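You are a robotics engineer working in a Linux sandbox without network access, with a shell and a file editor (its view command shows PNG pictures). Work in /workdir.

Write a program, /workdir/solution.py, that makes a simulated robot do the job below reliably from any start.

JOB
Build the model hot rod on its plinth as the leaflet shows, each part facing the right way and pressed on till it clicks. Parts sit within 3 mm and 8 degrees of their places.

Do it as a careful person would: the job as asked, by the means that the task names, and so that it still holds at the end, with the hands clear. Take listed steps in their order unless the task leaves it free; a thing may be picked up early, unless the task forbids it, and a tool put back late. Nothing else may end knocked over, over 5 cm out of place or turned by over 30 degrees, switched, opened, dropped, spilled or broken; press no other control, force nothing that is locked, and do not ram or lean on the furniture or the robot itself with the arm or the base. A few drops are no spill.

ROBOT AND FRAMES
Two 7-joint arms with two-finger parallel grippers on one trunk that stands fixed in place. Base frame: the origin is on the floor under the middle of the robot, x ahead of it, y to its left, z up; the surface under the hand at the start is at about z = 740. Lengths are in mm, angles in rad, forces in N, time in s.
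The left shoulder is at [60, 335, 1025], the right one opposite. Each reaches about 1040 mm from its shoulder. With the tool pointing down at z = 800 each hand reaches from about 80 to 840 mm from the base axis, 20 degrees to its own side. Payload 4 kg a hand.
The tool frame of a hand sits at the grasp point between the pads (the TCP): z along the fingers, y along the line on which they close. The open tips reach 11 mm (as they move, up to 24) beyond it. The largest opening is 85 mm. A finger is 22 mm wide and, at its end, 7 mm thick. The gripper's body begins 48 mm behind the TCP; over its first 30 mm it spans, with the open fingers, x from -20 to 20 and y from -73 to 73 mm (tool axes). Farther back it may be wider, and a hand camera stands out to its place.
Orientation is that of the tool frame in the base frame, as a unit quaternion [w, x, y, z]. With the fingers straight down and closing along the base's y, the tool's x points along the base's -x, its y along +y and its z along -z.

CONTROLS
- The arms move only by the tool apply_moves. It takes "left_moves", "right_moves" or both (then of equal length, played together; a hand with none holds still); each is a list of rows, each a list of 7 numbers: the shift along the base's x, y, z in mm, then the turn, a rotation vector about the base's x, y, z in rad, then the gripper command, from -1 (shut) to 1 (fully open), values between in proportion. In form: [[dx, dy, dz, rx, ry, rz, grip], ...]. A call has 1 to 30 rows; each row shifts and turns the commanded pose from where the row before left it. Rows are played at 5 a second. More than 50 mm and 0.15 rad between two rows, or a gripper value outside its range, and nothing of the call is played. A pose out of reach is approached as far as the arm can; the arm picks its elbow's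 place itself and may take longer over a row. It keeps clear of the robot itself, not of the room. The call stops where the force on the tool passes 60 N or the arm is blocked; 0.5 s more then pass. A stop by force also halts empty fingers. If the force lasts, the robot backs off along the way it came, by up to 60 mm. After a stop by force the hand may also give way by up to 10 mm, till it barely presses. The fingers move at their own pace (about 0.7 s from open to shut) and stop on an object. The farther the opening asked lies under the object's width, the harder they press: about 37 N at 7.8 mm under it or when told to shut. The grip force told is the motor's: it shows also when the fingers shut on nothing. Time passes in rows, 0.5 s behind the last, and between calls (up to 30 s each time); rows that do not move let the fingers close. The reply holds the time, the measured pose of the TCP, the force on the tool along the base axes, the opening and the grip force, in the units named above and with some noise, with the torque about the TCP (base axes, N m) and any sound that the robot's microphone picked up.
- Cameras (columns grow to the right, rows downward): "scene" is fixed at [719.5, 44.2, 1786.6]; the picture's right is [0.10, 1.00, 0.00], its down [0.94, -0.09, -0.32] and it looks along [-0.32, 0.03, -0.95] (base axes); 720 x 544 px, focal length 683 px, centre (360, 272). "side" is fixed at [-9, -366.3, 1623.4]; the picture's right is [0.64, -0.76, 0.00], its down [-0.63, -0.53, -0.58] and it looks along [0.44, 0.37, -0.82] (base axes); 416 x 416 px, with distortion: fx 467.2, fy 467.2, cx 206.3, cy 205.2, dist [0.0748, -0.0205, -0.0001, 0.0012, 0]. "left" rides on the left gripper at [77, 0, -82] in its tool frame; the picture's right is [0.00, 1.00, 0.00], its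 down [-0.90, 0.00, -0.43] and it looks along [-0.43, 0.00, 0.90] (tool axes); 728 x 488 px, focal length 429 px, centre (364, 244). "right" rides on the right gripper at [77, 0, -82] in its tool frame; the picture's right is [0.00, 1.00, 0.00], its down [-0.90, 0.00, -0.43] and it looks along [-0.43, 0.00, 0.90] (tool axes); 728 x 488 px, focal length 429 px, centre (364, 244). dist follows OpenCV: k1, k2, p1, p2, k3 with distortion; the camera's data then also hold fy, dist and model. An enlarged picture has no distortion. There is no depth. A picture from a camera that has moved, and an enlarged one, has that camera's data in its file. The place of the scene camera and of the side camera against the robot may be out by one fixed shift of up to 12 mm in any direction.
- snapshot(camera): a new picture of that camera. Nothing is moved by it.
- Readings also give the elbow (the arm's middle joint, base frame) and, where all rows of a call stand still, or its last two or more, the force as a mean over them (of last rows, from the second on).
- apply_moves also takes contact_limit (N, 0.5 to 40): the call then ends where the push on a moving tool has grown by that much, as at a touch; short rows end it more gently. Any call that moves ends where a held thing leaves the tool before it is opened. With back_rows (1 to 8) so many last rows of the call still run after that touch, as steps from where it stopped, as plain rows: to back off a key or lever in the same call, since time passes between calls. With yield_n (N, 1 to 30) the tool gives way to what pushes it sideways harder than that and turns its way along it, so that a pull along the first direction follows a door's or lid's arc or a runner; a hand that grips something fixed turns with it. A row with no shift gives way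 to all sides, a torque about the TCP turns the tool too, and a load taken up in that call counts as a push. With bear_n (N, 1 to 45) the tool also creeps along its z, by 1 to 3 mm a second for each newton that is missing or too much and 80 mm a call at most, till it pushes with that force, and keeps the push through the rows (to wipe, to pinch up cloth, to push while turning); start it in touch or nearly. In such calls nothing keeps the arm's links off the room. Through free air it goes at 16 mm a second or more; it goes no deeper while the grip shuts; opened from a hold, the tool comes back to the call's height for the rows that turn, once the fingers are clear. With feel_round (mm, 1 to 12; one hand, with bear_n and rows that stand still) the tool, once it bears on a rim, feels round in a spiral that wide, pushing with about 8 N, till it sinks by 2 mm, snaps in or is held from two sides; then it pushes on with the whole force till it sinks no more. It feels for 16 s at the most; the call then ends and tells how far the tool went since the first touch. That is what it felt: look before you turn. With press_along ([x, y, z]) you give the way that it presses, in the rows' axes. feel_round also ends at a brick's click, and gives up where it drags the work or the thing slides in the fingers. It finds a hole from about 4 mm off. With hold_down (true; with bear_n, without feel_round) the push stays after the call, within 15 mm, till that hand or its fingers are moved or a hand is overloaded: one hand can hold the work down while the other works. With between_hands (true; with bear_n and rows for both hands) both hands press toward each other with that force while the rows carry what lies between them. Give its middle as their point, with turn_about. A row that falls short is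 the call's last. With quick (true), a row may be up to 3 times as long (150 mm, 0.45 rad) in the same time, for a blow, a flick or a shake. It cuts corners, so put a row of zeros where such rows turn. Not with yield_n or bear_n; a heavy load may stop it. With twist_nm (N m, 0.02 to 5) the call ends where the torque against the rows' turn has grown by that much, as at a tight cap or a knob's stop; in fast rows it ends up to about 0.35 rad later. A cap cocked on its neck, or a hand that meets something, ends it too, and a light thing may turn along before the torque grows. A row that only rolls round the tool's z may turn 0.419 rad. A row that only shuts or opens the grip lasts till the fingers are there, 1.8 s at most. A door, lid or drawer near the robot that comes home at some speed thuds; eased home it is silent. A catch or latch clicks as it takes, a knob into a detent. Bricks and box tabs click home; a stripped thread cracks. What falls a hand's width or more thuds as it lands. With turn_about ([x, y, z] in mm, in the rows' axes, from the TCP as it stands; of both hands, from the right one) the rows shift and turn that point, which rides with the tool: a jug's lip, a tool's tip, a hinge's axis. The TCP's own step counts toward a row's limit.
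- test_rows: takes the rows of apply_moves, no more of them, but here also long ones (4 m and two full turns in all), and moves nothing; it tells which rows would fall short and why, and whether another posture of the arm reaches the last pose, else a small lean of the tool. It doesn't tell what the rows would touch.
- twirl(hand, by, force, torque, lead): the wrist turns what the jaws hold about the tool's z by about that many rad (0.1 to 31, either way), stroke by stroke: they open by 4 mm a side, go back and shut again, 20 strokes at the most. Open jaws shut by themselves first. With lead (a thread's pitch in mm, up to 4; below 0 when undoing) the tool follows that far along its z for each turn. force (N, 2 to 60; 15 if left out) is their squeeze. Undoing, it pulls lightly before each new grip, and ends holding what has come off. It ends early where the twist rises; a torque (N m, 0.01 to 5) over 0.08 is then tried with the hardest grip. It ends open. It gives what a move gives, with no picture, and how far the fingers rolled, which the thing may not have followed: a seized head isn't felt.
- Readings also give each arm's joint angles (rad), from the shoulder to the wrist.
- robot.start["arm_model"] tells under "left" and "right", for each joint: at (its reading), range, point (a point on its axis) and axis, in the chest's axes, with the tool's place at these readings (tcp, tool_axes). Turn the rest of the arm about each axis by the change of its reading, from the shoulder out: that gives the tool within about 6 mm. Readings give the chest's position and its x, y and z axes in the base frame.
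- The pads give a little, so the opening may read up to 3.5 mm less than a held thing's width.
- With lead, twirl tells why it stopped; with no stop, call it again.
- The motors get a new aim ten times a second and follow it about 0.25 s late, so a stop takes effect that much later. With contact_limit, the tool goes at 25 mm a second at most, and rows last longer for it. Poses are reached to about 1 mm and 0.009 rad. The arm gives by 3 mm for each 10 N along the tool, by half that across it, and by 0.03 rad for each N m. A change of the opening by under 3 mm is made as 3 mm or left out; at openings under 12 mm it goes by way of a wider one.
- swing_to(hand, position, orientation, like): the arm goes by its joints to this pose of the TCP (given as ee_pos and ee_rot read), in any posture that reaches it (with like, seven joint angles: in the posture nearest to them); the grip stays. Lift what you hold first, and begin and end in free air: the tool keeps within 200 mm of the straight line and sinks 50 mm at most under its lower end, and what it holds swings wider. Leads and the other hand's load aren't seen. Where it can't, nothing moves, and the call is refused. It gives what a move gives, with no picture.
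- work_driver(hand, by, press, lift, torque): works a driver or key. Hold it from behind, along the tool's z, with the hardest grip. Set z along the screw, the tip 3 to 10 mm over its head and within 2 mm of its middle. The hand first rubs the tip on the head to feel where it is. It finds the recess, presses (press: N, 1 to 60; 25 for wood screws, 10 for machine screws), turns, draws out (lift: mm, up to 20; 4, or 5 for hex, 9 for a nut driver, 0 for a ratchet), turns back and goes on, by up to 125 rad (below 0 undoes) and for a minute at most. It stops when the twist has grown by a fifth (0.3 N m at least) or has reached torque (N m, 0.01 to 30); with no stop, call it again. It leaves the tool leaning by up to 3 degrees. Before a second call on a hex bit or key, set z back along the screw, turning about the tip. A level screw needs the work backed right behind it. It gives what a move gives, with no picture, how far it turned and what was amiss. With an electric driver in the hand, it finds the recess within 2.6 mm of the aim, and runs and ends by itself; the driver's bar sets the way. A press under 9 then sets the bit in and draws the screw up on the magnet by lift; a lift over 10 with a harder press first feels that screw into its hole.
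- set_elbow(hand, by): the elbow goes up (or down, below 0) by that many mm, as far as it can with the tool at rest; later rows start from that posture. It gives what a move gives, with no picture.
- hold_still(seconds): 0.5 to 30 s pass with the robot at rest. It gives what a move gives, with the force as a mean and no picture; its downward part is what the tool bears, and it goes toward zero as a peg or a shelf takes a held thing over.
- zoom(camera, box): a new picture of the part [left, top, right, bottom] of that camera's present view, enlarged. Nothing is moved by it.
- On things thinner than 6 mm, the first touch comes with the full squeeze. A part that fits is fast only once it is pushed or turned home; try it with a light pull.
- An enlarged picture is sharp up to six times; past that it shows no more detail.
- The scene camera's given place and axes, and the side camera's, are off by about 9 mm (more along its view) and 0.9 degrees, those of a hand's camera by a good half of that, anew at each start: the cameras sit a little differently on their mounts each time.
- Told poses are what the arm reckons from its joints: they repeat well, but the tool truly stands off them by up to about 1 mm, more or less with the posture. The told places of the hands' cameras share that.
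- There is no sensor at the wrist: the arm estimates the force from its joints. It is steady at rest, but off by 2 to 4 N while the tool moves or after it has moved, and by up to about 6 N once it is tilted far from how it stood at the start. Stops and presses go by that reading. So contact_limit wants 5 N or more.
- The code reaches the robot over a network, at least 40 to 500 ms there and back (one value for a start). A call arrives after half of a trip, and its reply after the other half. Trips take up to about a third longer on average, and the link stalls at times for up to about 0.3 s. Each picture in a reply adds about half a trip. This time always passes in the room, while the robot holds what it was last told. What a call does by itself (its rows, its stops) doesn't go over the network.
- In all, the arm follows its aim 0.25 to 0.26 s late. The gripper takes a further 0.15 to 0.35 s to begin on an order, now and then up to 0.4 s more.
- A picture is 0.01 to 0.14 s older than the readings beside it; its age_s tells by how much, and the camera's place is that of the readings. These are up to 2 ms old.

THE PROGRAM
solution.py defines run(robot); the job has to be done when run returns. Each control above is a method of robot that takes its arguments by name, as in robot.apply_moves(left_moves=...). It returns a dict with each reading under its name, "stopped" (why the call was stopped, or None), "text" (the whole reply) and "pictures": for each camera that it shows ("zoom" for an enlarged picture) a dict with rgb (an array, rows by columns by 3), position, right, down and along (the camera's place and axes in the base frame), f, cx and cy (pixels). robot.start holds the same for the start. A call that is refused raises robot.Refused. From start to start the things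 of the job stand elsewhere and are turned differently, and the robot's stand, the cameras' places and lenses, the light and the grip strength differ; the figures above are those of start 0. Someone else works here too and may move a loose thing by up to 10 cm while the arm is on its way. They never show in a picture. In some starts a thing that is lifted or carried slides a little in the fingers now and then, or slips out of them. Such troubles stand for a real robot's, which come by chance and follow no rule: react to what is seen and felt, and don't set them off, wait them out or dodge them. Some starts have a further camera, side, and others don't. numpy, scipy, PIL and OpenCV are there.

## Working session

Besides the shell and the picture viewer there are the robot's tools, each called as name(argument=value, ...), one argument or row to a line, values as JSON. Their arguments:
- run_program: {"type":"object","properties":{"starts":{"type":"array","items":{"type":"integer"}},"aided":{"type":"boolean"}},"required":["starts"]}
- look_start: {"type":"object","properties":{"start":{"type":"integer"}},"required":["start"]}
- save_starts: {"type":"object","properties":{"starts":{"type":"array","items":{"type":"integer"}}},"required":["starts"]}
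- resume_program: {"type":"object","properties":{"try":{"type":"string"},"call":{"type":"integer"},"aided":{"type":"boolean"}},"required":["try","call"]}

Start 0 reads:
time_s: 0.0
left_ee_pos: [429.3, 165.3, 1068.7]
left_ee_rot: [0.0, 0.0, 1.0, 0.0]
left_ft_force: [0.0, 0.0, 0.0]
left_ft_torque: [0.0, 0.0, 0.0]
left_grip_width: 85.2
left_grip_force: 0.0
left_joint angles: [-0.086, 0.295, -0.681, 1.506, 0.187, 1.407, 2.538]
left_elbow: [177.1, 347.0, 1429.0]
right_ee_pos: [415.7, -195.0, 1084.8]
right_ee_rot: [0.0, -0.001, 1.0, 0.0]
right_ft_force: [0.0, 0.0, 0.0]
right_ft_torque: [0.0, 0.0, 0.0]
right_grip_width: 85.2
right_grip_force: 0.1
right_joint angles: [-0.503, 0.387, -1.243, 1.525, 0.367, 1.492, 2.396]
right_elbow: [189.9, -412.0, 1417.0]
chest position: [0.0, -0.2, 1024.9]
chest axes: [[1.0, 0.0004, 0.0], [-0.0004, 1.0, 0.0], [0.0, 0.0, 1.0]]
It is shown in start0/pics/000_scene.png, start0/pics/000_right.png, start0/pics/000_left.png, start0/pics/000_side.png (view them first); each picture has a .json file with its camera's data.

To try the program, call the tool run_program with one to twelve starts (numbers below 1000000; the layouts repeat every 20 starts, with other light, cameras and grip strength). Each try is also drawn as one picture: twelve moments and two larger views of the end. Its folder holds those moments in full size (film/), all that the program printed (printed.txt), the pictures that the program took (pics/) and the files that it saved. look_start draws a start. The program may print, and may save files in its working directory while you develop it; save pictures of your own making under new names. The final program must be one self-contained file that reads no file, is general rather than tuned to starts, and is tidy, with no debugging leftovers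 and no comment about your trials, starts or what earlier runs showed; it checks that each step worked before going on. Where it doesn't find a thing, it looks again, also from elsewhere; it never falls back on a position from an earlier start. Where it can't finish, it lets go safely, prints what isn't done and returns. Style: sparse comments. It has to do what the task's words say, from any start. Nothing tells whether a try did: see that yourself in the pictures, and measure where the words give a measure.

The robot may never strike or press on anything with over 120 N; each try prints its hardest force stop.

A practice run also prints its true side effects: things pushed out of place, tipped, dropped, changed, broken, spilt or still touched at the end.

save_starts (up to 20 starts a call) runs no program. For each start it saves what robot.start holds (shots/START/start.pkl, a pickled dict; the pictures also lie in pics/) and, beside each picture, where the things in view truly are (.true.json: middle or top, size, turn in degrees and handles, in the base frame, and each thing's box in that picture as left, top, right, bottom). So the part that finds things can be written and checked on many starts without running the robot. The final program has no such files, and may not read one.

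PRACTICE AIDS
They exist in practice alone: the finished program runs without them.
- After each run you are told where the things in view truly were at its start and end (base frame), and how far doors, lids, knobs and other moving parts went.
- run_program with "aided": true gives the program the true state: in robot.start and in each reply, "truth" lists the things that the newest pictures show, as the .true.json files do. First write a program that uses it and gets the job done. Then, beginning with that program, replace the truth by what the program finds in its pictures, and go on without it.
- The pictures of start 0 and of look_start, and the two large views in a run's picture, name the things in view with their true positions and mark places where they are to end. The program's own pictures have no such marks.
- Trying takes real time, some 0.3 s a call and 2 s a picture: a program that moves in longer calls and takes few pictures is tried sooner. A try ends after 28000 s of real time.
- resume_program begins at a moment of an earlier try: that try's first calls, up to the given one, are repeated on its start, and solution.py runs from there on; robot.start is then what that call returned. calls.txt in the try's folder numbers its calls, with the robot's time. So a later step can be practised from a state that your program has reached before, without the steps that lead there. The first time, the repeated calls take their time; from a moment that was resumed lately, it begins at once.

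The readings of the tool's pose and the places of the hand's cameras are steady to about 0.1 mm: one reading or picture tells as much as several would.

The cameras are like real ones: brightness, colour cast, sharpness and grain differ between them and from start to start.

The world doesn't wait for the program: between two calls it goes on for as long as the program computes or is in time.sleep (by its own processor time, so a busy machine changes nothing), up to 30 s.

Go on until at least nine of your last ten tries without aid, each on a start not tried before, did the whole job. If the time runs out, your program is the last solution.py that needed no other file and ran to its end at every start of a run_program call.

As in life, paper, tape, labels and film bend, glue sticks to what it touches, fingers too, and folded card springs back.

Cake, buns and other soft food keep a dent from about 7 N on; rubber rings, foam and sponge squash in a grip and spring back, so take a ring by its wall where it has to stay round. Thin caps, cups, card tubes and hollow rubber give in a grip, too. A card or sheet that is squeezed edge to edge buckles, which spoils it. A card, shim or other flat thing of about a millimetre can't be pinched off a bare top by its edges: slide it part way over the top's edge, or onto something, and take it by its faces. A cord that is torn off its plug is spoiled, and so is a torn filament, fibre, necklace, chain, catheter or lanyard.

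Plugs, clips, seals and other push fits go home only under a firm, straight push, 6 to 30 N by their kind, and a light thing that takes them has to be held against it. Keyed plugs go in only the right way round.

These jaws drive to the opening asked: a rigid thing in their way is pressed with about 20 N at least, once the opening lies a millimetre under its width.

```bash
cd /workdir; ls -laR . | head -50; cat start0/pics/*.json; nproc; free -g; python3 -c "import cv2, scipy, numpy; print(cv2.__version__, scipy.__version__, numpy.__version__)"; pip list 2>/dev/null
```

```text
.:
total 16
drwxr-xr-x  4 agent agent 4096 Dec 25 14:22 .
drwxr-xr-x 22 root  root  4096 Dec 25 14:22 ..
drwxr-xr-x  2 agent agent 4096 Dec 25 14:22 pics
drwxr-xr-x  3 agent agent 4096 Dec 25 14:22 start0

./pics:
total 8
drwxr-xr-x 2 agent agent 4096 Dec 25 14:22 .
drwxr-xr-x 4 agent agent 4096 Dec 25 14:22 ..

./start0:
total 12
drwxr-xr-x 3 agent agent 4096 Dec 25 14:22 .
drwxr-xr-x 4 agent agent 4096 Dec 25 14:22 ..
drwxr-xr-x 2 agent agent 4096 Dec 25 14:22 pics

./start0/pics:
total 1796
drwxr-xr-x 2 agent agent   4096 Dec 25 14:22 .
drwxr-xr-x 3 agent agent   4096 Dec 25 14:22 ..
-rw-r--r-- 1 agent agent    192 Jan  1  1970 000_left.json
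-rw-r--r-- 1 agent agent 469964 Jan  1  1970 000_left.png
-rw-r--r-- 1 agent agent    191 Jan  1  1970 000_right.json
-rw-r--r-- 1 agent agent 480633 Jan  1  1970 000_right.png
-rw-r--r-- 1 agent agent    194 Jan  1  1970 000_scene.json
-rw-r--r-- 1 agent agent 573581 Jan  1  1970 000_scene.png
-rw-r--r-- 1 agent agent    274 Jan  1  1970 000_side.json
-rw-r--r-- 1 agent agent 280355 Jan  1  1970 000_side.png
{"position": [353.1, 165.5, 1150.7], "right": [0.0001, 1.0, 0.0011], "down": [0.9022, -0.0005, 0.4313], "along": [0.4313, 0.001, -0.9022], "f": 428.9, "cx": 364.0, "cy": 244.0, "age_s": 0.109}{"position": [338.9, -195.5, 1167.3], "right": [-0.0017, 1.0, 0.0016], "down": [0.9024, 0.0009, 0.431], "along": [0.431, 0.0021, -0.9024], "f": 428.9, "cx": 364.0, "cy": 244.0, "age_s": 0.13}{"position": [719.5, 44.2, 1786.6], "right": [0.0967, 0.9953, 0.0], "down": [0.9422, -0.0915, -0.3224], "along": [-0.3209, 0.0312, -0.9466], "f": 683.2, "cx": 360.0, "cy": 272.0, "age_s": 0.119}{"position": [-9.0, -366.3, 1623.4], "right": [0.6446, -0.7645, 0.0], "down": [-0.6254, -0.5272, -0.5753], "along": [0.4398, 0.3708, -0.818], "f": 467.2, "cx": 206.3, "cy": 205.2, "fy": 467.2, "dist": [0.0748, -0.0205, -0.0001, 0.0012, 0], "model": "radial", "age_s": 0.141}2
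               total        used        free      shared  buff/cache   available
Mem:               3           0           3           0           0           3
Swap:              0           0           0
4.12.0 1.16.1 2.3.5
```

View /workdir/start0/pics/000_scene.png

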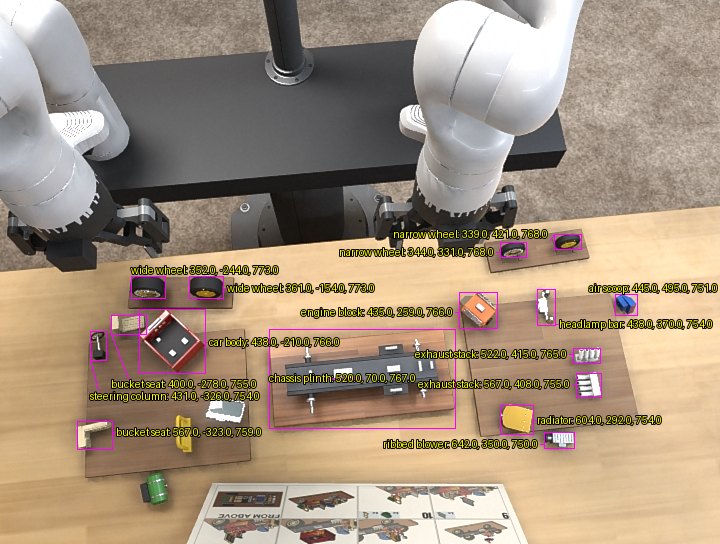

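View /workdir/start0/pics/000_right.png

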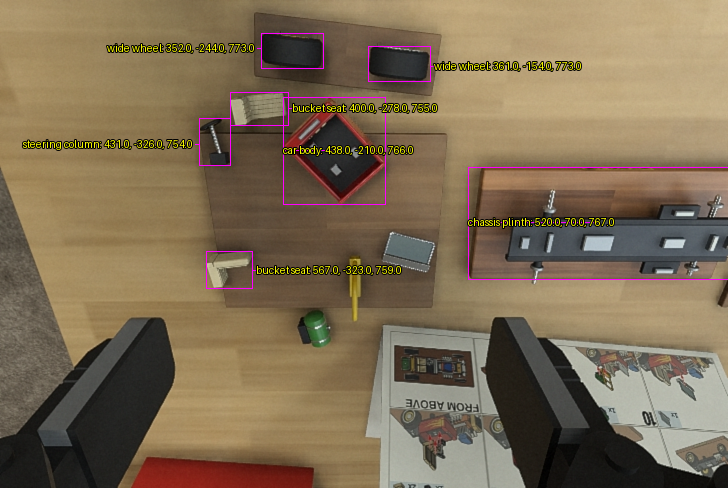

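View /workdir/start0/pics/000_left.png

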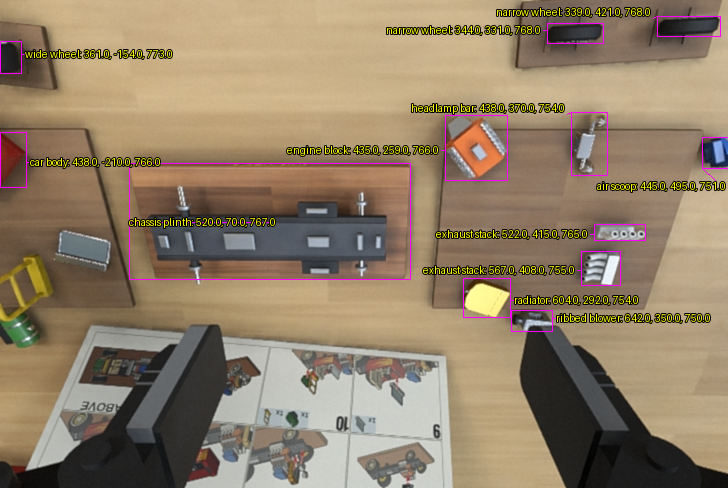

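View /workdir/start0/pics/000_side.png

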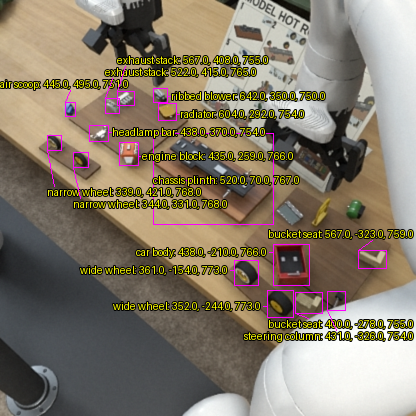

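save_starts(
  starts=[0,1,2,3,4,5,6,7,8,9,10,11,12,13,14,15,16,17,18,19],
)

```text
shots/0: start.pkl, pics/000_scene.true.json, pics/000_right.true.json, pics/000_left.true.json, pics/000_side.true.json
shots/1: start.pkl, pics/000_scene.true.json, pics/000_right.true.json, pics/000_left.true.json, pics/000_side.true.json
shots/2: start.pkl, pics/000_scene.true.json, pics/000_right.true.json, pics/000_left.true.json, pics/000_side.true.json
shots/3: start.pkl, pics/000_scene.true.json, pics/000_right.true.json, pics/000_left.true.json, pics/000_side.true.json
shots/4: start.pkl, pics/000_scene.true.json, pics/000_right.true.json, pics/000_left.true.json, pics/000_side.true.json
shots/5: start.pkl, pics/000_scene.true.json, pics/000_right.true.json, pics/000_left.true.json, pics/000_side.true.json
shots/6: start.pkl, pics/000_scene.true.json, pics/000_right.true.json, pics/000_left.true.json, pics/000_side.true.json
shots/7: start.pkl, pics/000_scene.true.json, pics/000_right.true.json, pics/000_left.true.json, pics/000_side.true.json
shots/8: start.pkl, pics/000_scene.true.json, pics/000_right.true.json, pics/000_left.true.json, pics/000_side.true.json
shots/9: start.pkl, pics/000_scene.true.json, pics/000_right.true.json, pics/000_left.true.json, pics/000_side.true.json
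shots/10: start.pkl, pics/000_scene.true.json, pics/000_right.true.json, pics/000_left.true.json, pics/000_side.true.json
shots/11: start.pkl, pics/000_scene.true.json, pics/000_right.true.json, pics/000_left.true.json, pics/000_side.true.json
shots/12: start.pkl, pics/000_scene.true.json, pics/000_right.true.json, pics/000_left.true.json, pics/000_side.true.json
shots/13: start.pkl, pics/000_scene.true.json, pics/000_right.true.json, pics/000_left.true.json, pics/000_side.true.json
shots/14: start.pkl, pics/000_scene.true.json, pics/000_right.true.json, pics/000_left.true.json, pics/000_side.true.json
shots/15: start.pkl, pics/000_scene.true.json, pics/000_right.true.json, pics/000_left.true.json, pics/000_side.true.json
shots/16: start.pkl, pics/000_scene.true.json, pics/000_right.true.json, pics/000_left.true.json, pics/000_side.true.json
shots/17: start.pkl, pics/000_scene.true.json, pics/000_right.true.json, pics/000_left.true.json, pics/000_side.true.json
shots/18: start.pkl, pics/000_scene.true.json, pics/000_right.true.json, pics/000_left.true.json, pics/000_side.true.json
shots/19: start.pkl, pics/000_scene.true.json, pics/000_right.true.json, pics/000_left.true.json, pics/000_side.true.json
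```

```bash
cd /workdir; ls -R shots/0; cat shots/0/pics/000_scene.true.json; echo; python3 -c "
import pickle
d=pickle.load(open('shots/0/start.pkl','rb'))
for k,v in d.items():
    if k=='pictures':
        for c,p in v.items(): print(c,{a:(b if a!='rgb' else b.shape) for a,b in p.items()})
    else: print(k,v)
"
```

```text
shots/0:
pics
start.pkl

shots/0/pics:
000_left.json
000_left.png
000_left.true.json
000_right.json
000_right.png
000_right.true.json
000_scene.json
000_scene.png
000_scene.true.json
000_side.json
000_side.png
000_side.true.json
{"time_s": 0.0, "things": [{"name": "chassis plinth", "centre": [520.0, 70.0, 767.0], "size": [270.0, 124.0, 54.0], "yaw": -90.0, "tilt": 0, "foot_top_z": [740.0, 794.0], "box": [269, 329, 455, 428]}, {"name": "narrow wheel", "centre": [339.0, 421.0, 768.0], "size": [39.0, 39.0, 12.0], "yaw": -87.0, "tilt": 90, "foot_top_z": [748.0, 787.0], "box": [554, 234, 581, 249]}, {"name": "narrow wheel", "centre": [344.0, 331.0, 768.0], "size": [39.0, 39.0, 12.0], "yaw": -87.0, "tilt": 90, "foot_top_z": [748.0, 787.0], "box": [500, 242, 526, 257]}, {"name": "wide wheel", "centre": [361.0, -154.0, 773.0], "size": [49.0, 49.0, 22.0], "yaw": -96.0, "tilt": 90, "foot_top_z": [748.0, 797.0], "box": [189, 276, 223, 298]}, {"name": "wide wheel", "centre": [352.0, -244.0, 773.0], "size": [49.0, 49.0, 22.0], "yaw": -96.0, "tilt": 90, "foot_top_z": [748.0, 797.0], "box": [131, 276, 165, 298]}, {"name": "engine block", "centre": [435.0, 259.0, 766.0], "size": [56.0, 42.0, 36.0], "yaw": -139.0, "tilt": 0, "foot_top_z": [748.0, 784.0], "box": [459, 292, 497, 328]}, {"name": "ribbed blower", "centre": [642.0, 350.0, 750.0], "size": [40.0, 20.0, 20.0], "yaw": 82.0, "tilt": 90, "foot_top_z": [740.0, 760.0], "box": [544, 432, 574, 448]}, {"name": "air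 scoop", "centre": [445.0, 495.0, 751.0], "size": [28.0, 26.0, 18.0], "yaw": -164.0, "tilt": 90, "foot_top_z": [735.0, 768.0], "box": [615, 294, 637, 315]}, {"name": "radiator", "centre": [604.0, 292.0, 754.0], "size": [12.0, 34.0, 45.0], "yaw": -126.0, "tilt": 90, "foot_top_z": [748.0, 760.0], "box": [500, 405, 533, 434]}, {"name": "headlamp bar", "centre": [438.0, 370.0, 754.0], "size": [12.0, 58.0, 23.0], "yaw": 88.0, "tilt": 90, "foot_top_z": [748.0, 760.0], "box": [537, 289, 555, 325]}, {"name": "exhaust stack", "centre": [522.0, 415.0, 765.0], "size": [34.0, 17.0, 33.0], "yaw": 90.0, "tilt": 0, "foot_top_z": [748.0, 781.0], "box": [573, 348, 600, 363]}, {"name": "exhaust stack", "centre": [567.0, 408.0, 755.0], "size": [34.0, 17.0, 33.0], "yaw": -1.0, "tilt": 102, "foot_top_z": [743.0, 767.0], "box": [576, 373, 601, 397]}, {"name": "car body", "centre": [438.0, -210.0, 766.0], "size": [76.0, 58.0, 37.0], "yaw": 43.0, "tilt": 0, "foot_top_z": [748.0, 785.0], "box": [139, 309, 205, 373]}, {"name": "bucket seat", "centre": [567.0, -323.0, 759.0], "size": [30.0, 22.0, 44.0], "yaw": -173.0, "tilt": 90, "foot_top_z": [748.0, 770.0], "box": [77, 421, 112, 449]}, {"name": "bucket seat", "centre": [400.0, -278.0, 755.0], "size": [30.0, 22.0, 44.0], "yaw": -12.0, "tilt": 90, "foot_top_z": [740.0, 770.0], "box": [111, 315, 146, 334]}, {"name": "steering column", "centre": [431.0, -326.0, 754.0], "size": [23.0, 23.0, 43.0], "yaw": -89.0, "tilt": 97, "foot_top_z": [739.0, 768.0], "box": [90, 331, 106, 360]}]}
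stopped None
text time_s: 0.0
left_ee_pos: [429.3, 165.3, 1068.7]
left_ee_rot: [0.0, 0.0, 1.0, 0.0]
left_ft_force: [0.0, 0.0, 0.0]
left_ft_torque: [0.0, 0.0, 0.0]
left_grip_width: 85.2
left_grip_force: 0.0
left_joint angles: [-0.086, 0.295, -0.681, 1.506, 0.187, 1.407, 2.538]
left_elbow: [177.1, 347.0, 1429.0]
right_ee_pos: [415.7, -195.0, 1084.8]
right_ee_rot: [0.0, -0.001, 1.0, 0.0]
right_ft_force: [0.0, 0.0, 0.0]
right_ft_torque: [0.0, 0.0, 0.0]
right_grip_width: 85.2
right_grip_force: 0.1
right_joint angles: [-0.503, 0.387, -1.243, 1.525, 0.367, 1.492, 2.396]
right_elbow: [189.9, -412.0, 1417.0]
chest position: [0.0, -0.2, 1024.9]
chest axes: [[1.0, 0.0004, 0.0], [-0.0004, 1.0, 0.0], [0.0, 0.0, 1.0]]
time_s 0.0
left_ee_pos [429.3, 165.3, 1068.7]
left_ee_rot [0.0, 0.0, 1.0, 0.0]
left_ft_force [0.0, 0.0, 0.0]
left_ft_torque [0.0, 0.0, 0.0]
left_grip_width 85.2
left_grip_force 0.0
left_joint angles [-0.086, 0.295, -0.681, 1.506, 0.187, 1.407, 2.538]
left_elbow [177.1, 347.0, 1429.0]
right_ee_pos [415.7, -195.0, 1084.8]
right_ee_rot [0.0, -0.001, 1.0, 0.0]
right_ft_force [0.0, 0.0, 0.0]
right_ft_torque [0.0, 0.0, 0.0]
right_grip_width 85.2
right_grip_force 0.1
right_joint angles [-0.503, 0.387, -1.243, 1.525, 0.367, 1.492, 2.396]
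right_elbow [189.9, -412.0, 1417.0]
chest position [0.0, -0.2, 1024.9]
chest axes [[1.0, 0.0004, 0.0], [-0.0004, 1.0, 0.0], [0.0, 0.0, 1.0]]
scene {'position': array([ 719.5,   44.2, 1786.6]), 'right': array([0.0967, 0.9953, 0.    ]), 'down': array([ 0.9422, -0.0915, -0.3224]), 'along': array([-0.3209,  0.0312, -0.9466]), 'f': 683.2, 'cx': 360.0, 'cy': 272.0, 'age_s': 0.119, 'rgb': (544, 720, 3)}
right {'position': array([ 338.9, -195.5, 1167.3]), 'right': array([-0.0017,  1.    ,  0.0016]), 'down': array([9.024e-01, 9.000e-04, 4.310e-01]), 'along': array([ 0.431 ,  0.0021, -0.9024]), 'f': 428.9, 'cx': 364.0, 'cy': 244.0, 'age_s': 0.13, 'rgb': (488, 728, 3)}
left {'position': array([ 353.1,  165.5, 1150.7]), 'right': array([1.0e-04, 1.0e+00, 1.1e-03]), 'down': array([ 9.022e-01, -5.000e-04,  4.313e-01]), 'along': array([ 0.4313,  0.001 , -0.9022]), 'f': 428.9, 'cx': 364.0, 'cy': 244.0, 'age_s': 0.109, 'rgb': (488, 728, 3)}
side {'position': array([  -9. , -366.3, 1623.4]), 'right': array([ 0.6446, -0.7645,  0.    ]), 'down': array([-0.6254, -0.5272, -0.5753]), 'along': array([ 0.4398,  0.3708, -0.818 ]), 'f': 467.2, 'cx': 206.3, 'cy': 205.2, 'fy': 467.2, 'dist': array([ 0.0748, -0.0205, -0.0001,  0.0012,  0.    ]), 'model': 'radial', 'age_s': 0.141, 'rgb': (416, 416, 3)}
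arm_model {'left': {'at': [-0.0857, 0.29531, -0.67998, 1.5057, 0.1864, 1.40604, 2.53788], 'range': [[-3.05433, 3.05433], [-2.19911, 2.19911], [-3.05433, 3.05433], [0.03491, 2.53073], [-3.05433, 3.05433], [-2.04204, 2.04204], [-3.05433, 3.05433]], 'point': [[60.0, 330.0, -128.4], [59.5, 335.4, 0.0], [120.0, 346.9, 201.3], [177.6, 346.9, 403.7], [343.5, 224.9, 370.8], [429.4, 165.4, 353.5], [429.4, 165.2, 186.0]], 'axis': [[0.0, 0.0, -1.0], [-0.0856, 0.9963, 0.0], [0.2899, 0.0249, 0.9567], [0.5329, 0.8262, -0.183], [0.8122, -0.5601, -0.1635], [0.5677, 0.8232, -0.0001], [0.0004, -0.0004, -1.0]], 'slides': [False, False, False, False, False, False, False], 'tcp': [429.4, 165.2, 44.0], 'tool_axes': [[-1.0, 0.0, -0.0004], [0.0, 1.0, -0.0004], [0.0004, -0.0004, -1.0]]}, 'right': {'at': [-0.50283, 0.38746, -1.24285, 1.52455, 0.36704, 1.49226, 2.39721], 'range': [[-3.05433, 3.05433], [-2.19911, 2.19911], [-3.05433, 3.05433], [0.03491, 2.53073], [-3.05433, 3.05433], [-2.04204, 2.04204], [-3.05433, 3.05433]], 'point': [[60.0, -330.0, -128.4], [57.4, -334.7, 0.0], [124.0, -378.6, 194.8], [189.7, -412.4, 391.8], [338.4, -266.9, 377.7], [415.8, -195.0, 369.4], [415.7, -195.0, 201.9]], 'axis': [[0.0, 0.0, 1.0], [0.4818, 0.8763, 0.0], [-0.3311, 0.1821, -0.9259], [-0.6129, 0.7046, 0.3577], [-0.732, -0.6768, 0.0788], [-0.6789, 0.7343, 0.0], [0.0002, 0.0002, 1.0]], 'slides': [False, False, False, False, False, False, False], 'tcp': [415.6, -195.0, 59.9], 'tool_axes': [[-1.0, -0.0018, 0.0002], [-0.0018, 1.0, -0.0002], [-0.0002, -0.0002, -1.0]]}}
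```

```bash
cd /workdir; python3 -c "
import cv2, numpy as np
ims=[cv2.imread(f'shots/{i}/pics/000_scene.png')[180:] for i in range(20)]
for k in range(2):
    rows=[np.hstack(ims[k*10+r*2:k*10+r*2+2]) for r in range(5)]
    cv2.imwrite(f'pics/scenes{k}.png',np.vstack(rows))
"

```

```text
(no output)
```

View /workdir/pics/scenes0.png

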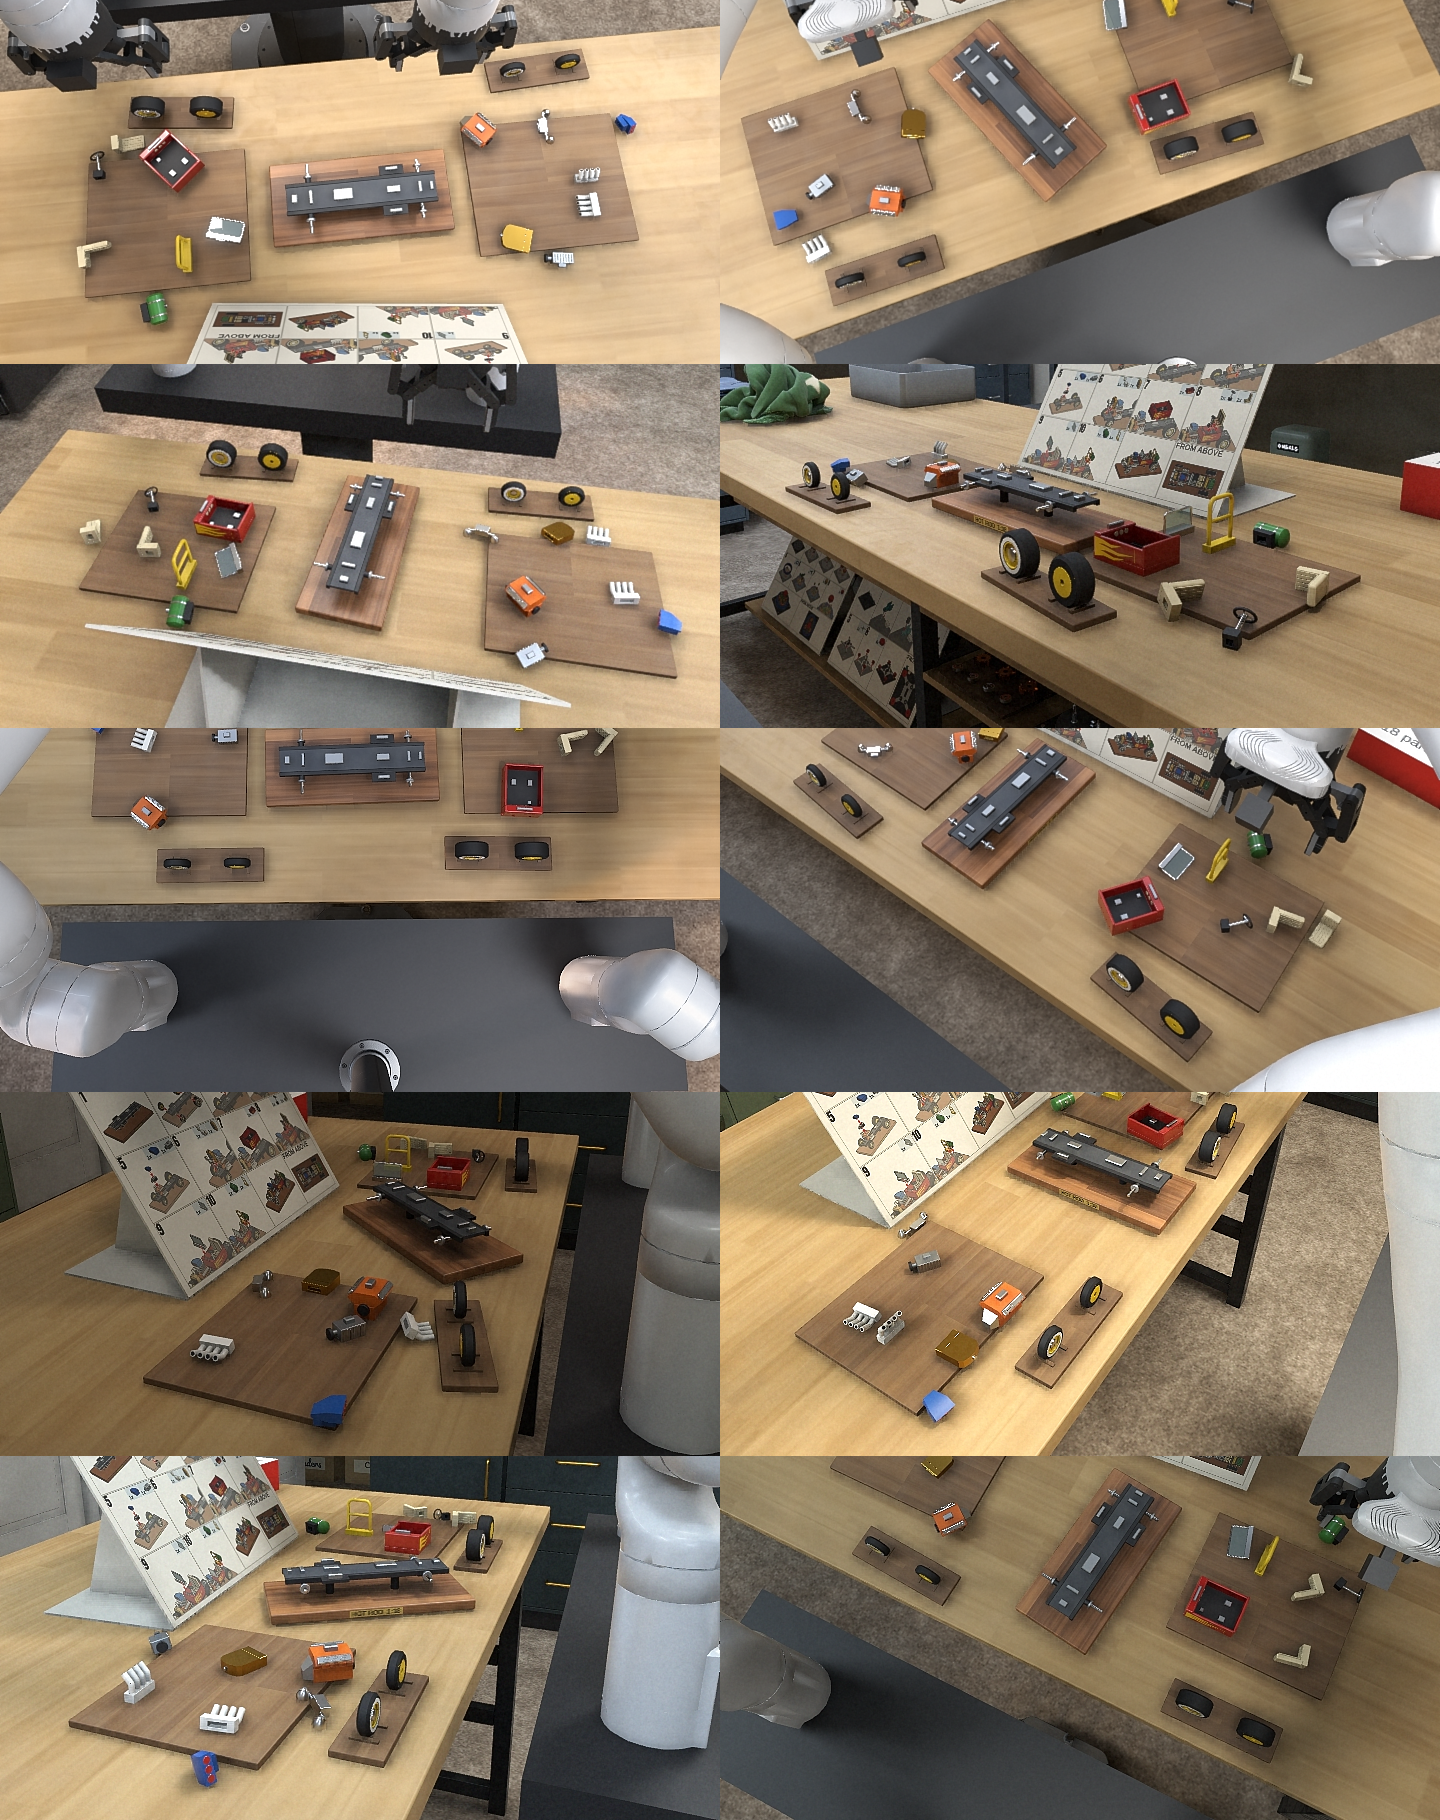

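View /workdir/pics/scenes1.png

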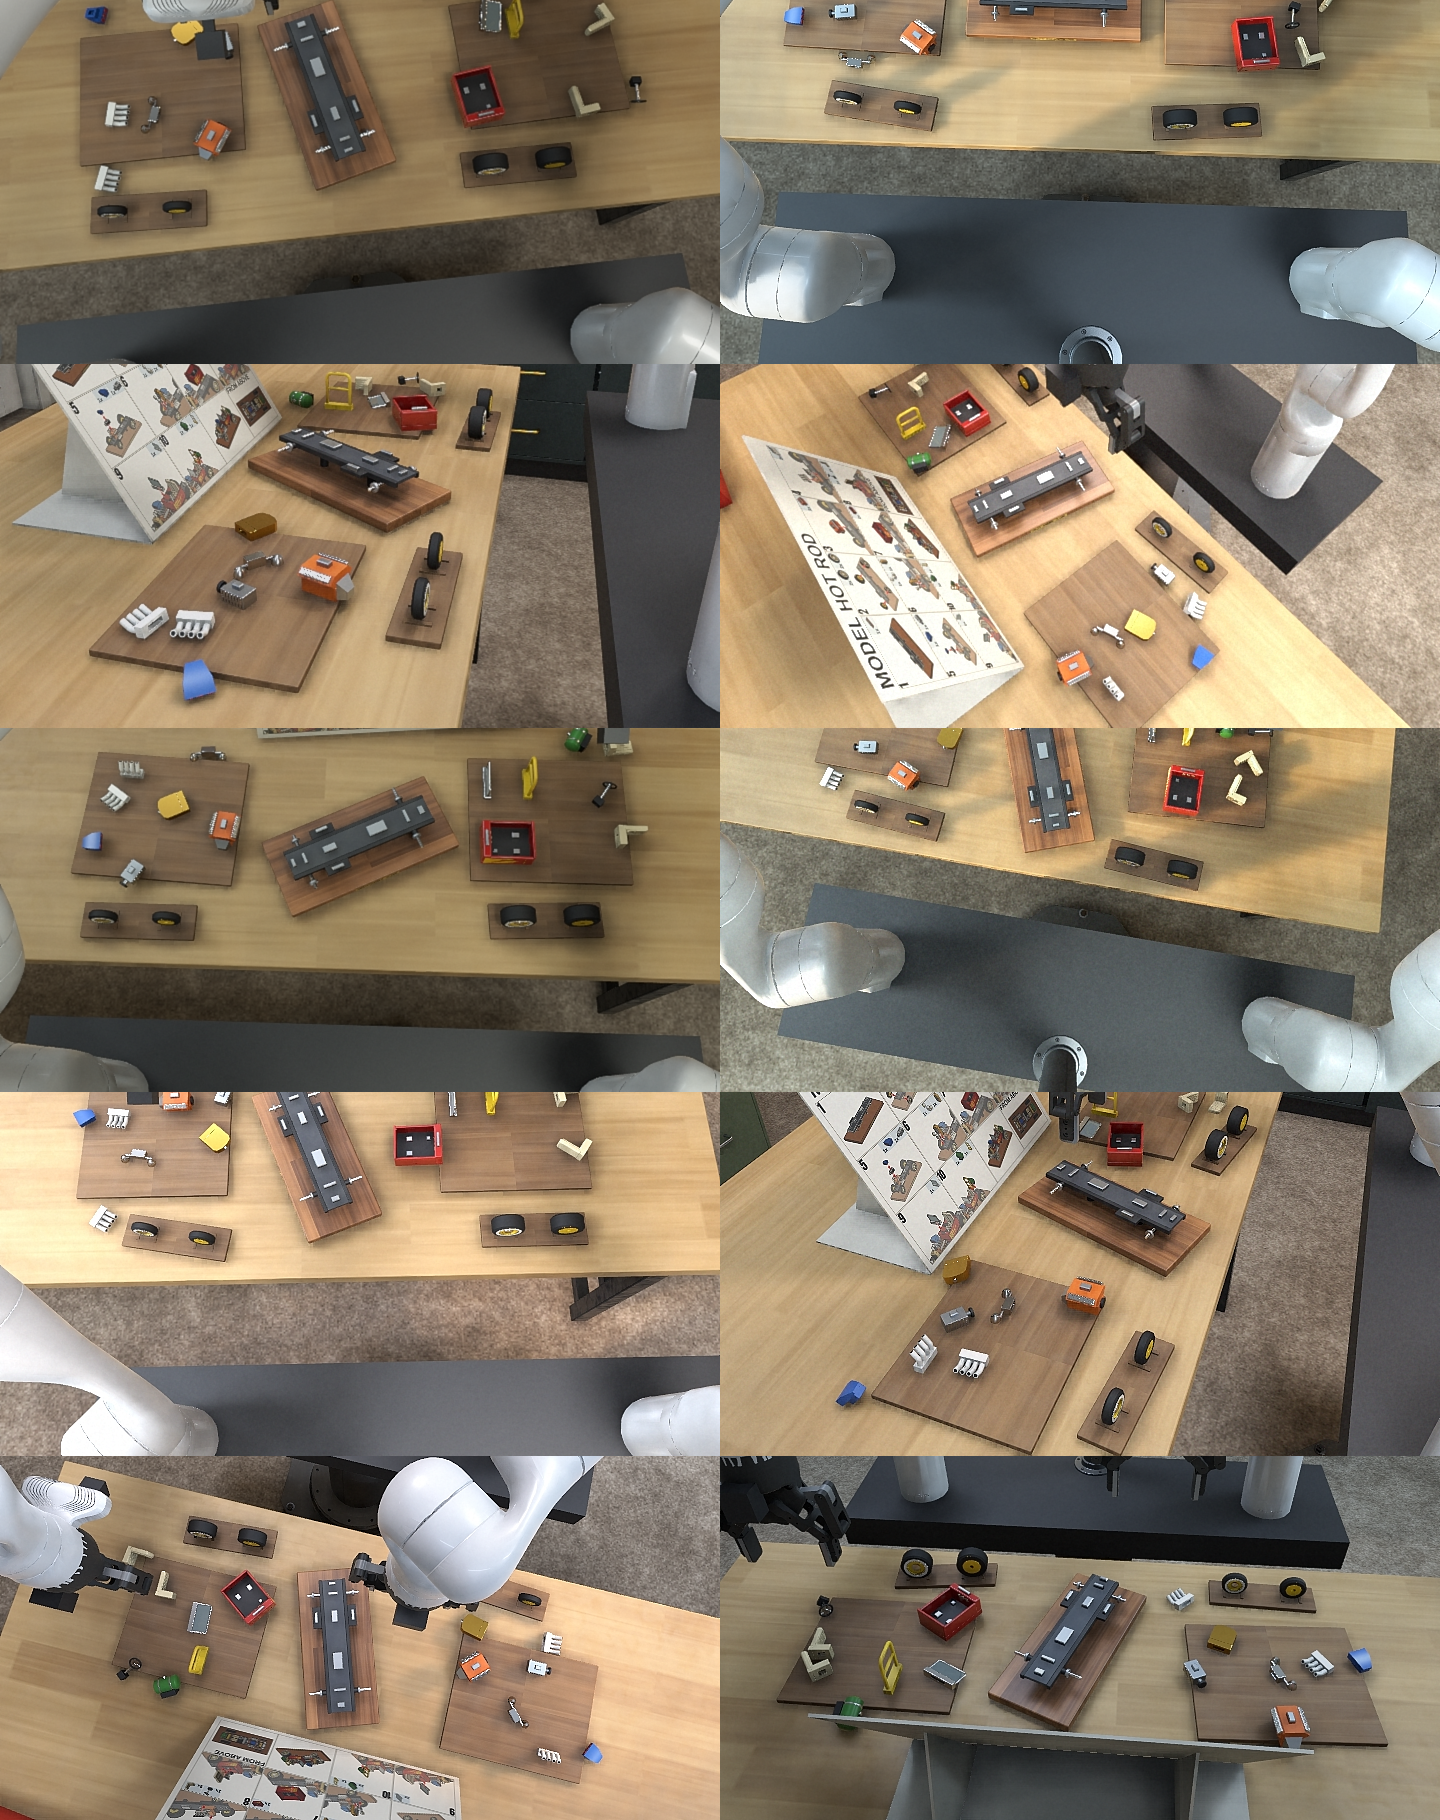

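```bash
cd /workdir; python3 -c "
import json,glob,collections
D=collections.defaultdict(list)
for i in range(20):
    seen={}
    for f in glob.glob(f'shots/{i}/pics/*.true.json'):
        for t in json.load(open(f))['things']:
            seen[(t['name'],tuple(t['centre']))]=t
    for t in seen.values(): D[t['name']].append((i,t))
for n,l in D.items():
    print(n,l[0][1]['size'],len(l), set(k for _,t in l for k in t))
    print('   ','; '.join(f\"{i}:{t['centre'][0]:.0f},{t['centre'][1]:.0f},{t['centre'][2]:.0f} y{t['yaw']:.0f} t{t['tilt']}\" for i,t in l))
"

```

```text
chassis plinth [270.0, 124.0, 54.0] 20 {'tilt', 'centre', 'name', 'foot_top_z', 'box', 'yaw', 'size'}
    0:520,70,767 y-90 t0; 1:399,83,767 y-157 t0; 2:482,151,767 y-5 t0; 3:599,-43,767 y-88 t0; 4:403,23,767 y92 t0; 5:495,122,767 y-2 t0; 6:364,14,767 y-42 t0; 7:569,-77,767 y-180 t0; 8:420,129,767 y-148 t0; 9:427,29,767 y173 t0; 10:449,15,767 y15 t0; 11:470,70,767 y-90 t0; 12:495,28,767 y-30 t0; 13:435,79,767 y169 t0; 14:425,12,767 y-64 t0; 15:420,108,767 y20 t0; 16:491,149,767 y-159 t0; 17:524,24,767 y-17 t0; 18:501,79,767 y19 t0; 19:442,1,767 y-22 t0
narrow wheel [39.0, 39.0, 12.0] 40 {'tilt', 'centre', 'name', 'foot_top_z', 'box', 'yaw', 'size'}
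    0:339,421,768 y-87 t90; 0:344,331,768 y-87 t90; 1:239,382,768 y-91 t90; 1:237,292,768 y-91 t90; 2:348,463,768 y-88 t90; 2:351,373,768 y-88 t90; 3:446,280,768 y-88 t90; 3:449,190,768 y-88 t90; 4:247,286,768 y-90 t90; 4:248,196,768 y-90 t90; 5:355,401,768 y-96 t90; 5:345,312,768 y-96 t90; 6:246,312,768 y-74 t90; 6:272,225,768 y-74 t90; 7:448,235,768 y-90 t90; 7:448,145,768 y-90 t90; 8:303,451,768 y-89 t90; 8:305,361,768 y-89 t90; 9:292,332,768 y-94 t90; 9:286,242,768 y-94 t90; 10:301,325,768 y-92 t90; 10:297,235,768 y-92 t90; 11:302,369,768 y-98 t90; 11:290,280,768 y-98 t90; 12:343,306,768 y-90 t90; 12:343,216,768 y-90 t90; 13:299,366,768 y-84 t90; 13:308,277,768 y-84 t90; 14:299,374,768 y-90 t90; 14:300,284,768 y-90 t90; 15:303,397,768 y-95 t90; 15:296,308,768 y-95 t90; 16:365,408,768 y-100 t90; 16:350,319,768 y-100 t90; 17:408,357,768 y-96 t90; 17:400,268,768 y-96 t90; 18:344,385,768 y-94 t90; 18:337,295,768 y-94 t90; 19:316,335,768 y-92 t90; 19:313,245,768 y-92 t90
wide wheel [49.0, 49.0, 22.0] 40 {'tilt', 'centre', 'name', 'foot_top_z', 'box', 'yaw', 'size'}
    0:361,-154,773 y-96 t90; 0:352,-244,773 y-96 t90; 1:256,-124,773 y-93 t90; 1:251,-214,773 y-93 t90; 2:339,-29,773 y-86 t90; 2:344,-119,773 y-86 t90; 3:460,-202,773 y-95 t90; 3:451,-292,773 y-95 t90; 4:263,-156,773 y-91 t90; 4:261,-246,773 y-91 t90; 5:358,-178,773 y-97 t90; 5:347,-267,773 y-97 t90; 6:266,-248,773 y-83 t90; 6:277,-337,773 y-83 t90; 7:449,-212,773 y-84 t90; 7:458,-301,773 y-84 t90; 8:312,-74,773 y-89 t90; 8:314,-164,773 y-89 t90; 9:288,-181,773 y-89 t90; 9:289,-271,773 y-89 t90; 10:311,-208,773 y-90 t90; 10:311,-298,773 y-90 t90; 11:285,-121,773 y-86 t90; 11:291,-211,773 y-86 t90; 12:338,-167,773 y-92 t90; 12:336,-257,773 y-92 t90; 13:289,-129,773 y-92 t90; 13:286,-219,773 y-92 t90; 14:316,-214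,773 y-88 t90; 14:320,-304,773 y-88 t90; 15:294,-58,773 y-94 t90; 15:287,-147,773 y-94 t90; 16:358,-146,773 y-90 t90; 16:359,-236,773 y-90 t90; 17:412,-178,773 y-102 t90; 17:393,-266,773 y-102 t90; 18:355,-112,773 y-86 t90; 18:361,-202,773 y-86 t90; 19:302,-178,773 y-83 t90; 19:313,-267,773 y-83 t90
engine block [56.0, 42.0, 36.0] 20 {'tilt', 'centre', 'name', 'foot_top_z', 'box', 'yaw', 'size'}
    0:435,259,766 y-139 t0; 1:329,305,766 y63 t0; 2:544,386,766 y-138 t0; 3:598,165,766 y-172 t0; 4:328,335,766 y51 t0; 5:542,259,766 y46 t0; 6:367,240,766 y-92 t0; 7:531,220,766 y87 t0; 8:380,362,766 y35 t0; 9:379,254,766 y-36 t0; 10:389,183,766 y149 t0; 11:399,275,766 y55 t0; 12:441,288,766 y163 t0; 13:566,359,766 y166 t0; 14:437,214,766 y172 t0; 15:368,349,766 y66 t0; 16:586,377,766 y92 t0; 17:498,212,766 y1 t0; 18:481,312,766 y-46 t0; 19:573,289,766 y7 t0
ribbed blower [40.0, 20.0, 20.0] 20 {'tilt', 'centre', 'name', 'foot_top_z', 'box', 'yaw', 'size'}
    0:642,350,750 y82 t90; 1:381,392,758 y-70 t0; 2:629,399,758 y-58 t25; 3:514,282,754 y-89 t29; 4:449,222,758 y-87 t0; 5:645,353,750 y75 t90; 6:375,303,758 y-130 t0; 7:667,211,758 y-123 t0; 8:586,365,755 y-49 t16; 9:520,333,758 y11 t0; 10:534,158,758 y16 t0; 11:436,394,758 y-83 t0; 12:526,324,758 y161 t0; 13:358,332,750 y96 t0; 14:366,347,758 y-30 t0; 15:408,427,758 y-82 t0; 16:601,299,758 y162 t0; 17:634,297,758 y51 t0; 18:455,425,758 y-90 t0; 19:491,177,758 y-155 t0
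air scoop [28.0, 26.0, 18.0] 20 {'tilt', 'centre', 'name', 'foot_top_z', 'box', 'yaw', 'size'}
    0:445,495,751 y-164 t90; 1:355,446,757 y-90 t0; 2:555,577,757 y77 t0; 3:524,351,757 y162 t0; 4:474,421,757 y-34 t0; 5:575,478,754 y71 t24; 6:341,435,757 y12 t0; 7:512,360,752 y-8 t30; 8:414,550,751 y-22 t90; 9:535,505,751 y139 t90; 10:610,355,747 y76 t157; 11:427,466,757 y90 t0; 12:510,443,752 y-53 t53; 13:411,468,757 y13 t0; 14:413,411,757 y95 t0; 15:518,529,752 y-110 t53; 16:561,524,757 y-58 t0; 17:693,435,752 y-175 t53; 18:572,542,749 y63 t0; 19:449,409,757 y23 t0
radiator [12.0, 34.0, 45.0] 20 {'tilt', 'centre', 'name', 'foot_top_z', 'box', 'yaw', 'size'}
    0:604,292,754 y-126 t90; 1:429,235,753 y-90 t97; 2:412,444,751 y-180 t99; 3:660,250,754 y59 t90; 4:520,191,754 y-47 t90; 5:605,251,754 y1 t90; 6:441,204,754 y-96 t90; 7:537,292,754 y-177 t90; 8:475,376,754 y52 t90; 9:458,324,754 y-32 t90; 10:565,216,754 y66 t90; 11:513,324,754 y38 t90; 12:556,187,754 y-101 t90; 13:446,376,754 y93 t90; 14:476,300,754 y102 t90; 15:451,288,754 y154 t90; 16:518,308,754 y-146 t90; 17:679,221,753 y0 t83; 18:411,301,751 y-180 t93; 19:418,220,754 y143 t90
headlamp bar [12.0, 58.0, 23.0] 20 {'tilt', 'centre', 'name', 'foot_top_z', 'box', 'yaw', 'size'}
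    0:438,370,754 y88 t90; 1:479,306,754 y-85 t90; 2:432,327,752 y-90 t94; 3:736,160,750 y-15 t80; 4:521,290,754 y141 t90; 5:455,378,754 y39 t90; 6:506,232,754 y-158 t90; 7:737,157,746 y0 t90; 8:366,427,750 y179 t80; 9:551,248,754 y26 t90; 10:440,272,754 y75 t90; 11:365,370,746 y-4 t90; 12:527,264,754 y137 t90; 13:493,352,754 y24 t90; 14:568,255,750 y-3 t70; 15:528,324,754 y-102 t90; 16:490,432,754 y170 t90; 17:590,255,754 y7 t90; 18:538,403,754 y131 t90; 19:477,295,754 y112 t90
exhaust stack [34.0, 17.0, 33.0] 40 {'tilt', 'centre', 'name', 'foot_top_z', 'box', 'yaw', 'size'}
    0:522,415,765 y90 t0; 0:567,408,755 y-1 t102; 1:302,421,747 y99 t102; 1:493,415,765 y-90 t0; 2:403,503,747 y-94 t102; 2:509,524,755 y-81 t102; 3:610,319,755 y-144 t102; 3:693,315,765 y-90 t0; 4:447,352,755 y163 t102; 4:493,365,765 y-90 t0; 5:519,423,755 y-159 t102; 5:587,406,765 y-91 t0; 6:489,379,755 y-180 t102; 6:306,263,747 y-64 t125; 7:622,315,765 y90 t0; 7:667,323,755 y-173 t102; 8:434,481,755 y7 t102; 8:543,465,765 y-90 t0; 9:494,425,755 y66 t102; 9:543,415,765 y-90 t0; 10:444,318,755 y-9 t102; 10:350,335,747 y-16 t102; 11:490,435,755 y-10 t102; 11:550,414,765 y-92 t0; 12:544,384,755 y-172 t102; 12:595,384,755 y77 t102; 13:355,408,749 y-154 t122; 13:543,415,765 y-90 t0; 14:485,390,755 y-125 t102; 14:533,369,765 y-93 t0; 15:497,458,755 y22 t102; 15:343,473,747 y-13 t102; 16:557,472,755 y-97 t102; 16:388,478,747 y-29 t102; 17:585,356,755 y-175 t102; 17:643,365,765 y-90 t0; 18:407,444,747 y-179 t102; 18:592,465,765 y-90 t0; 19:460,345,755 y33 t102; 19:331,159,747 y-47 t102
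car body [76.0, 58.0, 37.0] 20 {'tilt', 'centre', 'name', 'foot_top_z', 'box', 'yaw', 'size'}
    0:438,-210,766 y43 t0; 1:326,-117,766 y-89 t0; 2:477,-68,766 y85 t0; 3:580,-255,766 y-90 t0; 4:356,-239,766 y-4 t0; 5:451,-126,766 y145 t0; 6:380,-205,766 y-90 t0; 7:554,-230,766 y-10 t0; 8:430,-105,766 y-90 t0; 9:430,-155,766 y-90 t0; 10:414,-207,766 y8 t0; 11:406,-238,766 y7 t0; 12:443,-209,766 y-67 t0; 13:429,-142,766 y-90 t0; 14:430,-205,766 y-90 t0; 15:424,-132,766 y179 t0; 16:499,-17,763 y89 t7; 17:557,-141,765 y-74 t9; 18:458,-91,766 y-125 t0; 19:406,-190,766 y-33 t0
bucket seat [30.0, 22.0, 44.0] 40 {'tilt', 'centre', 'name', 'foot_top_z', 'box', 'yaw', 'size'}
    0:567,-323,759 y-173 t90; 0:400,-278,755 y-12 t90; 1:501,-382,755 y99 t90; 1:308,-348,751 y54 t90; 2:521,-274,755 y102 t90; 2:535,-164,759 y-81 t90; 3:630,-434,759 y-77 t90; 3:526,-370,756 y64 t90; 4:439,-366,759 y-130 t90; 4:434,-326,759 y12 t90; 5:553,-313,759 y12 t90; 5:579,-360,755 y-57 t90; 6:486,-371,759 y-106 t90; 6:428,-347,759 y-78 t90; 7:532,-378,759 y-2 t90; 7:518,-430,757 y96 t73; 8:480,-322,751 y46 t90; 8:371,-269,759 y-78 t90; 9:515,-260,759 y-143 t90; 9:415,-278,759 y-169 t90; 10:395,-363,759 y98 t90; 10:518,-404,759 y-158 t90; 11:493,-350,755 y-126 t79; 11:402,-322,759 y108 t90; 12:438,-366,759 y38 t90; 12:564,-339,759 y-177 t90; 13:457,-266,759 y-81 t90; 13:415,-336,759 y72 t90; 14:600,-391,755 y97 t90; 14:446,-392,759 y1 t90; 15:443,-229,759 y73 t90; 15:487,-239,759 y-53 t90; 16:496,-267,759 y145 t90; 16:584,-271,759 y6 t90; 17:487,-326,759 y-35 t90; 17:444,-350,755 y-20 t90; 18:470,-234,759 y-87 t90; 18:436,-301,757 y176 t73; 19:480,-358,759 y-85 t90; 19:516,-355,759 y-52 t90
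steering column [23.0, 23.0, 43.0] 20 {'tilt', 'centre', 'name', 'foot_top_z', 'box', 'yaw', 'size'}
    0:431,-326,754 y-89 t97; 1:438,-302,758 y-52 t83; 2:452,-204,758 y-70 t83; 3:519,-434,755 y-165 t80; 4:519,-333,755 y3 t80; 5:517,-257,758 y36 t83; 6:355,-342,758 y-169 t83; 7:571,-434,758 y79 t83; 8:423,-300,754 y34 t97; 9:542,-321,758 y-20 t83; 10:401,-447,748 y174 t76; 11:454,-302,758 y-109 t83; 12:491,-430,750 y121 t83; 13:530,-307,758 y-117 t83; 14:517,-356,758 y45 t83; 15:558,-254,758 y-2 t83; 16:649,-283,748 y-91 t76; 17:643,-394,755 y-115 t80; 18:625,-257,755 y-37 t80; 19:403,-390,754 y102 t70
```

```bash
cd /workdir; cat > solution.py <<'EOF'
import numpy as np, pickle
from scipy.spatial.transform import Rotation as Rot

def Rq(q): return Rot.from_quat([q[1],q[2],q[3],q[0]]).as_matrix()
def run(robot):
    st={'r':robot.start}
    def goto(h,p,R,grip=1):
        r=st['r']
        p0=np.array(r[h+'_ee_pos']);R0=Rq(r[h+'_ee_rot'])
        d=np.array(p)-p0; w=Rot.from_matrix(R@R0.T).as_rotvec()
        n=int(max(1,np.ceil(np.linalg.norm(d)/45),np.ceil(np.linalg.norm(w)/0.14)))
        rows=[list(d/n)+list(w/n)+[grip]]*n
        while rows:
            st['r']=robot.apply_moves(**{h+'_moves':rows[:30]}); rows=rows[30:]
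        print(st['r']['text']); print(list(st['r']['pictures']))
    D=np.array([[-1,0,0],[0,1,0],[0,0,-1.]])
    Ry=lambda a:Rot.from_rotvec([0,a,0]).as_matrix()
    goto('right',[400,-350,1100],D)
    goto('left',[500,50,1000],Ry(-0.6)@D)
    r=robot.snapshot(camera='left'); print(r['text'])
    W,H=728,488
    for i in range(3):
        for j in range(3):
            r=robot.zoom(camera='left',box=[i*W//3,j*H//3,(i+1)*W//3,(j+1)*H//3])
    print(r['text'], {k:(v if k!='rgb' else v.shape) for k,v in r['pictures']['zoom'].items()})
EOF
```

```text
(no output)
```

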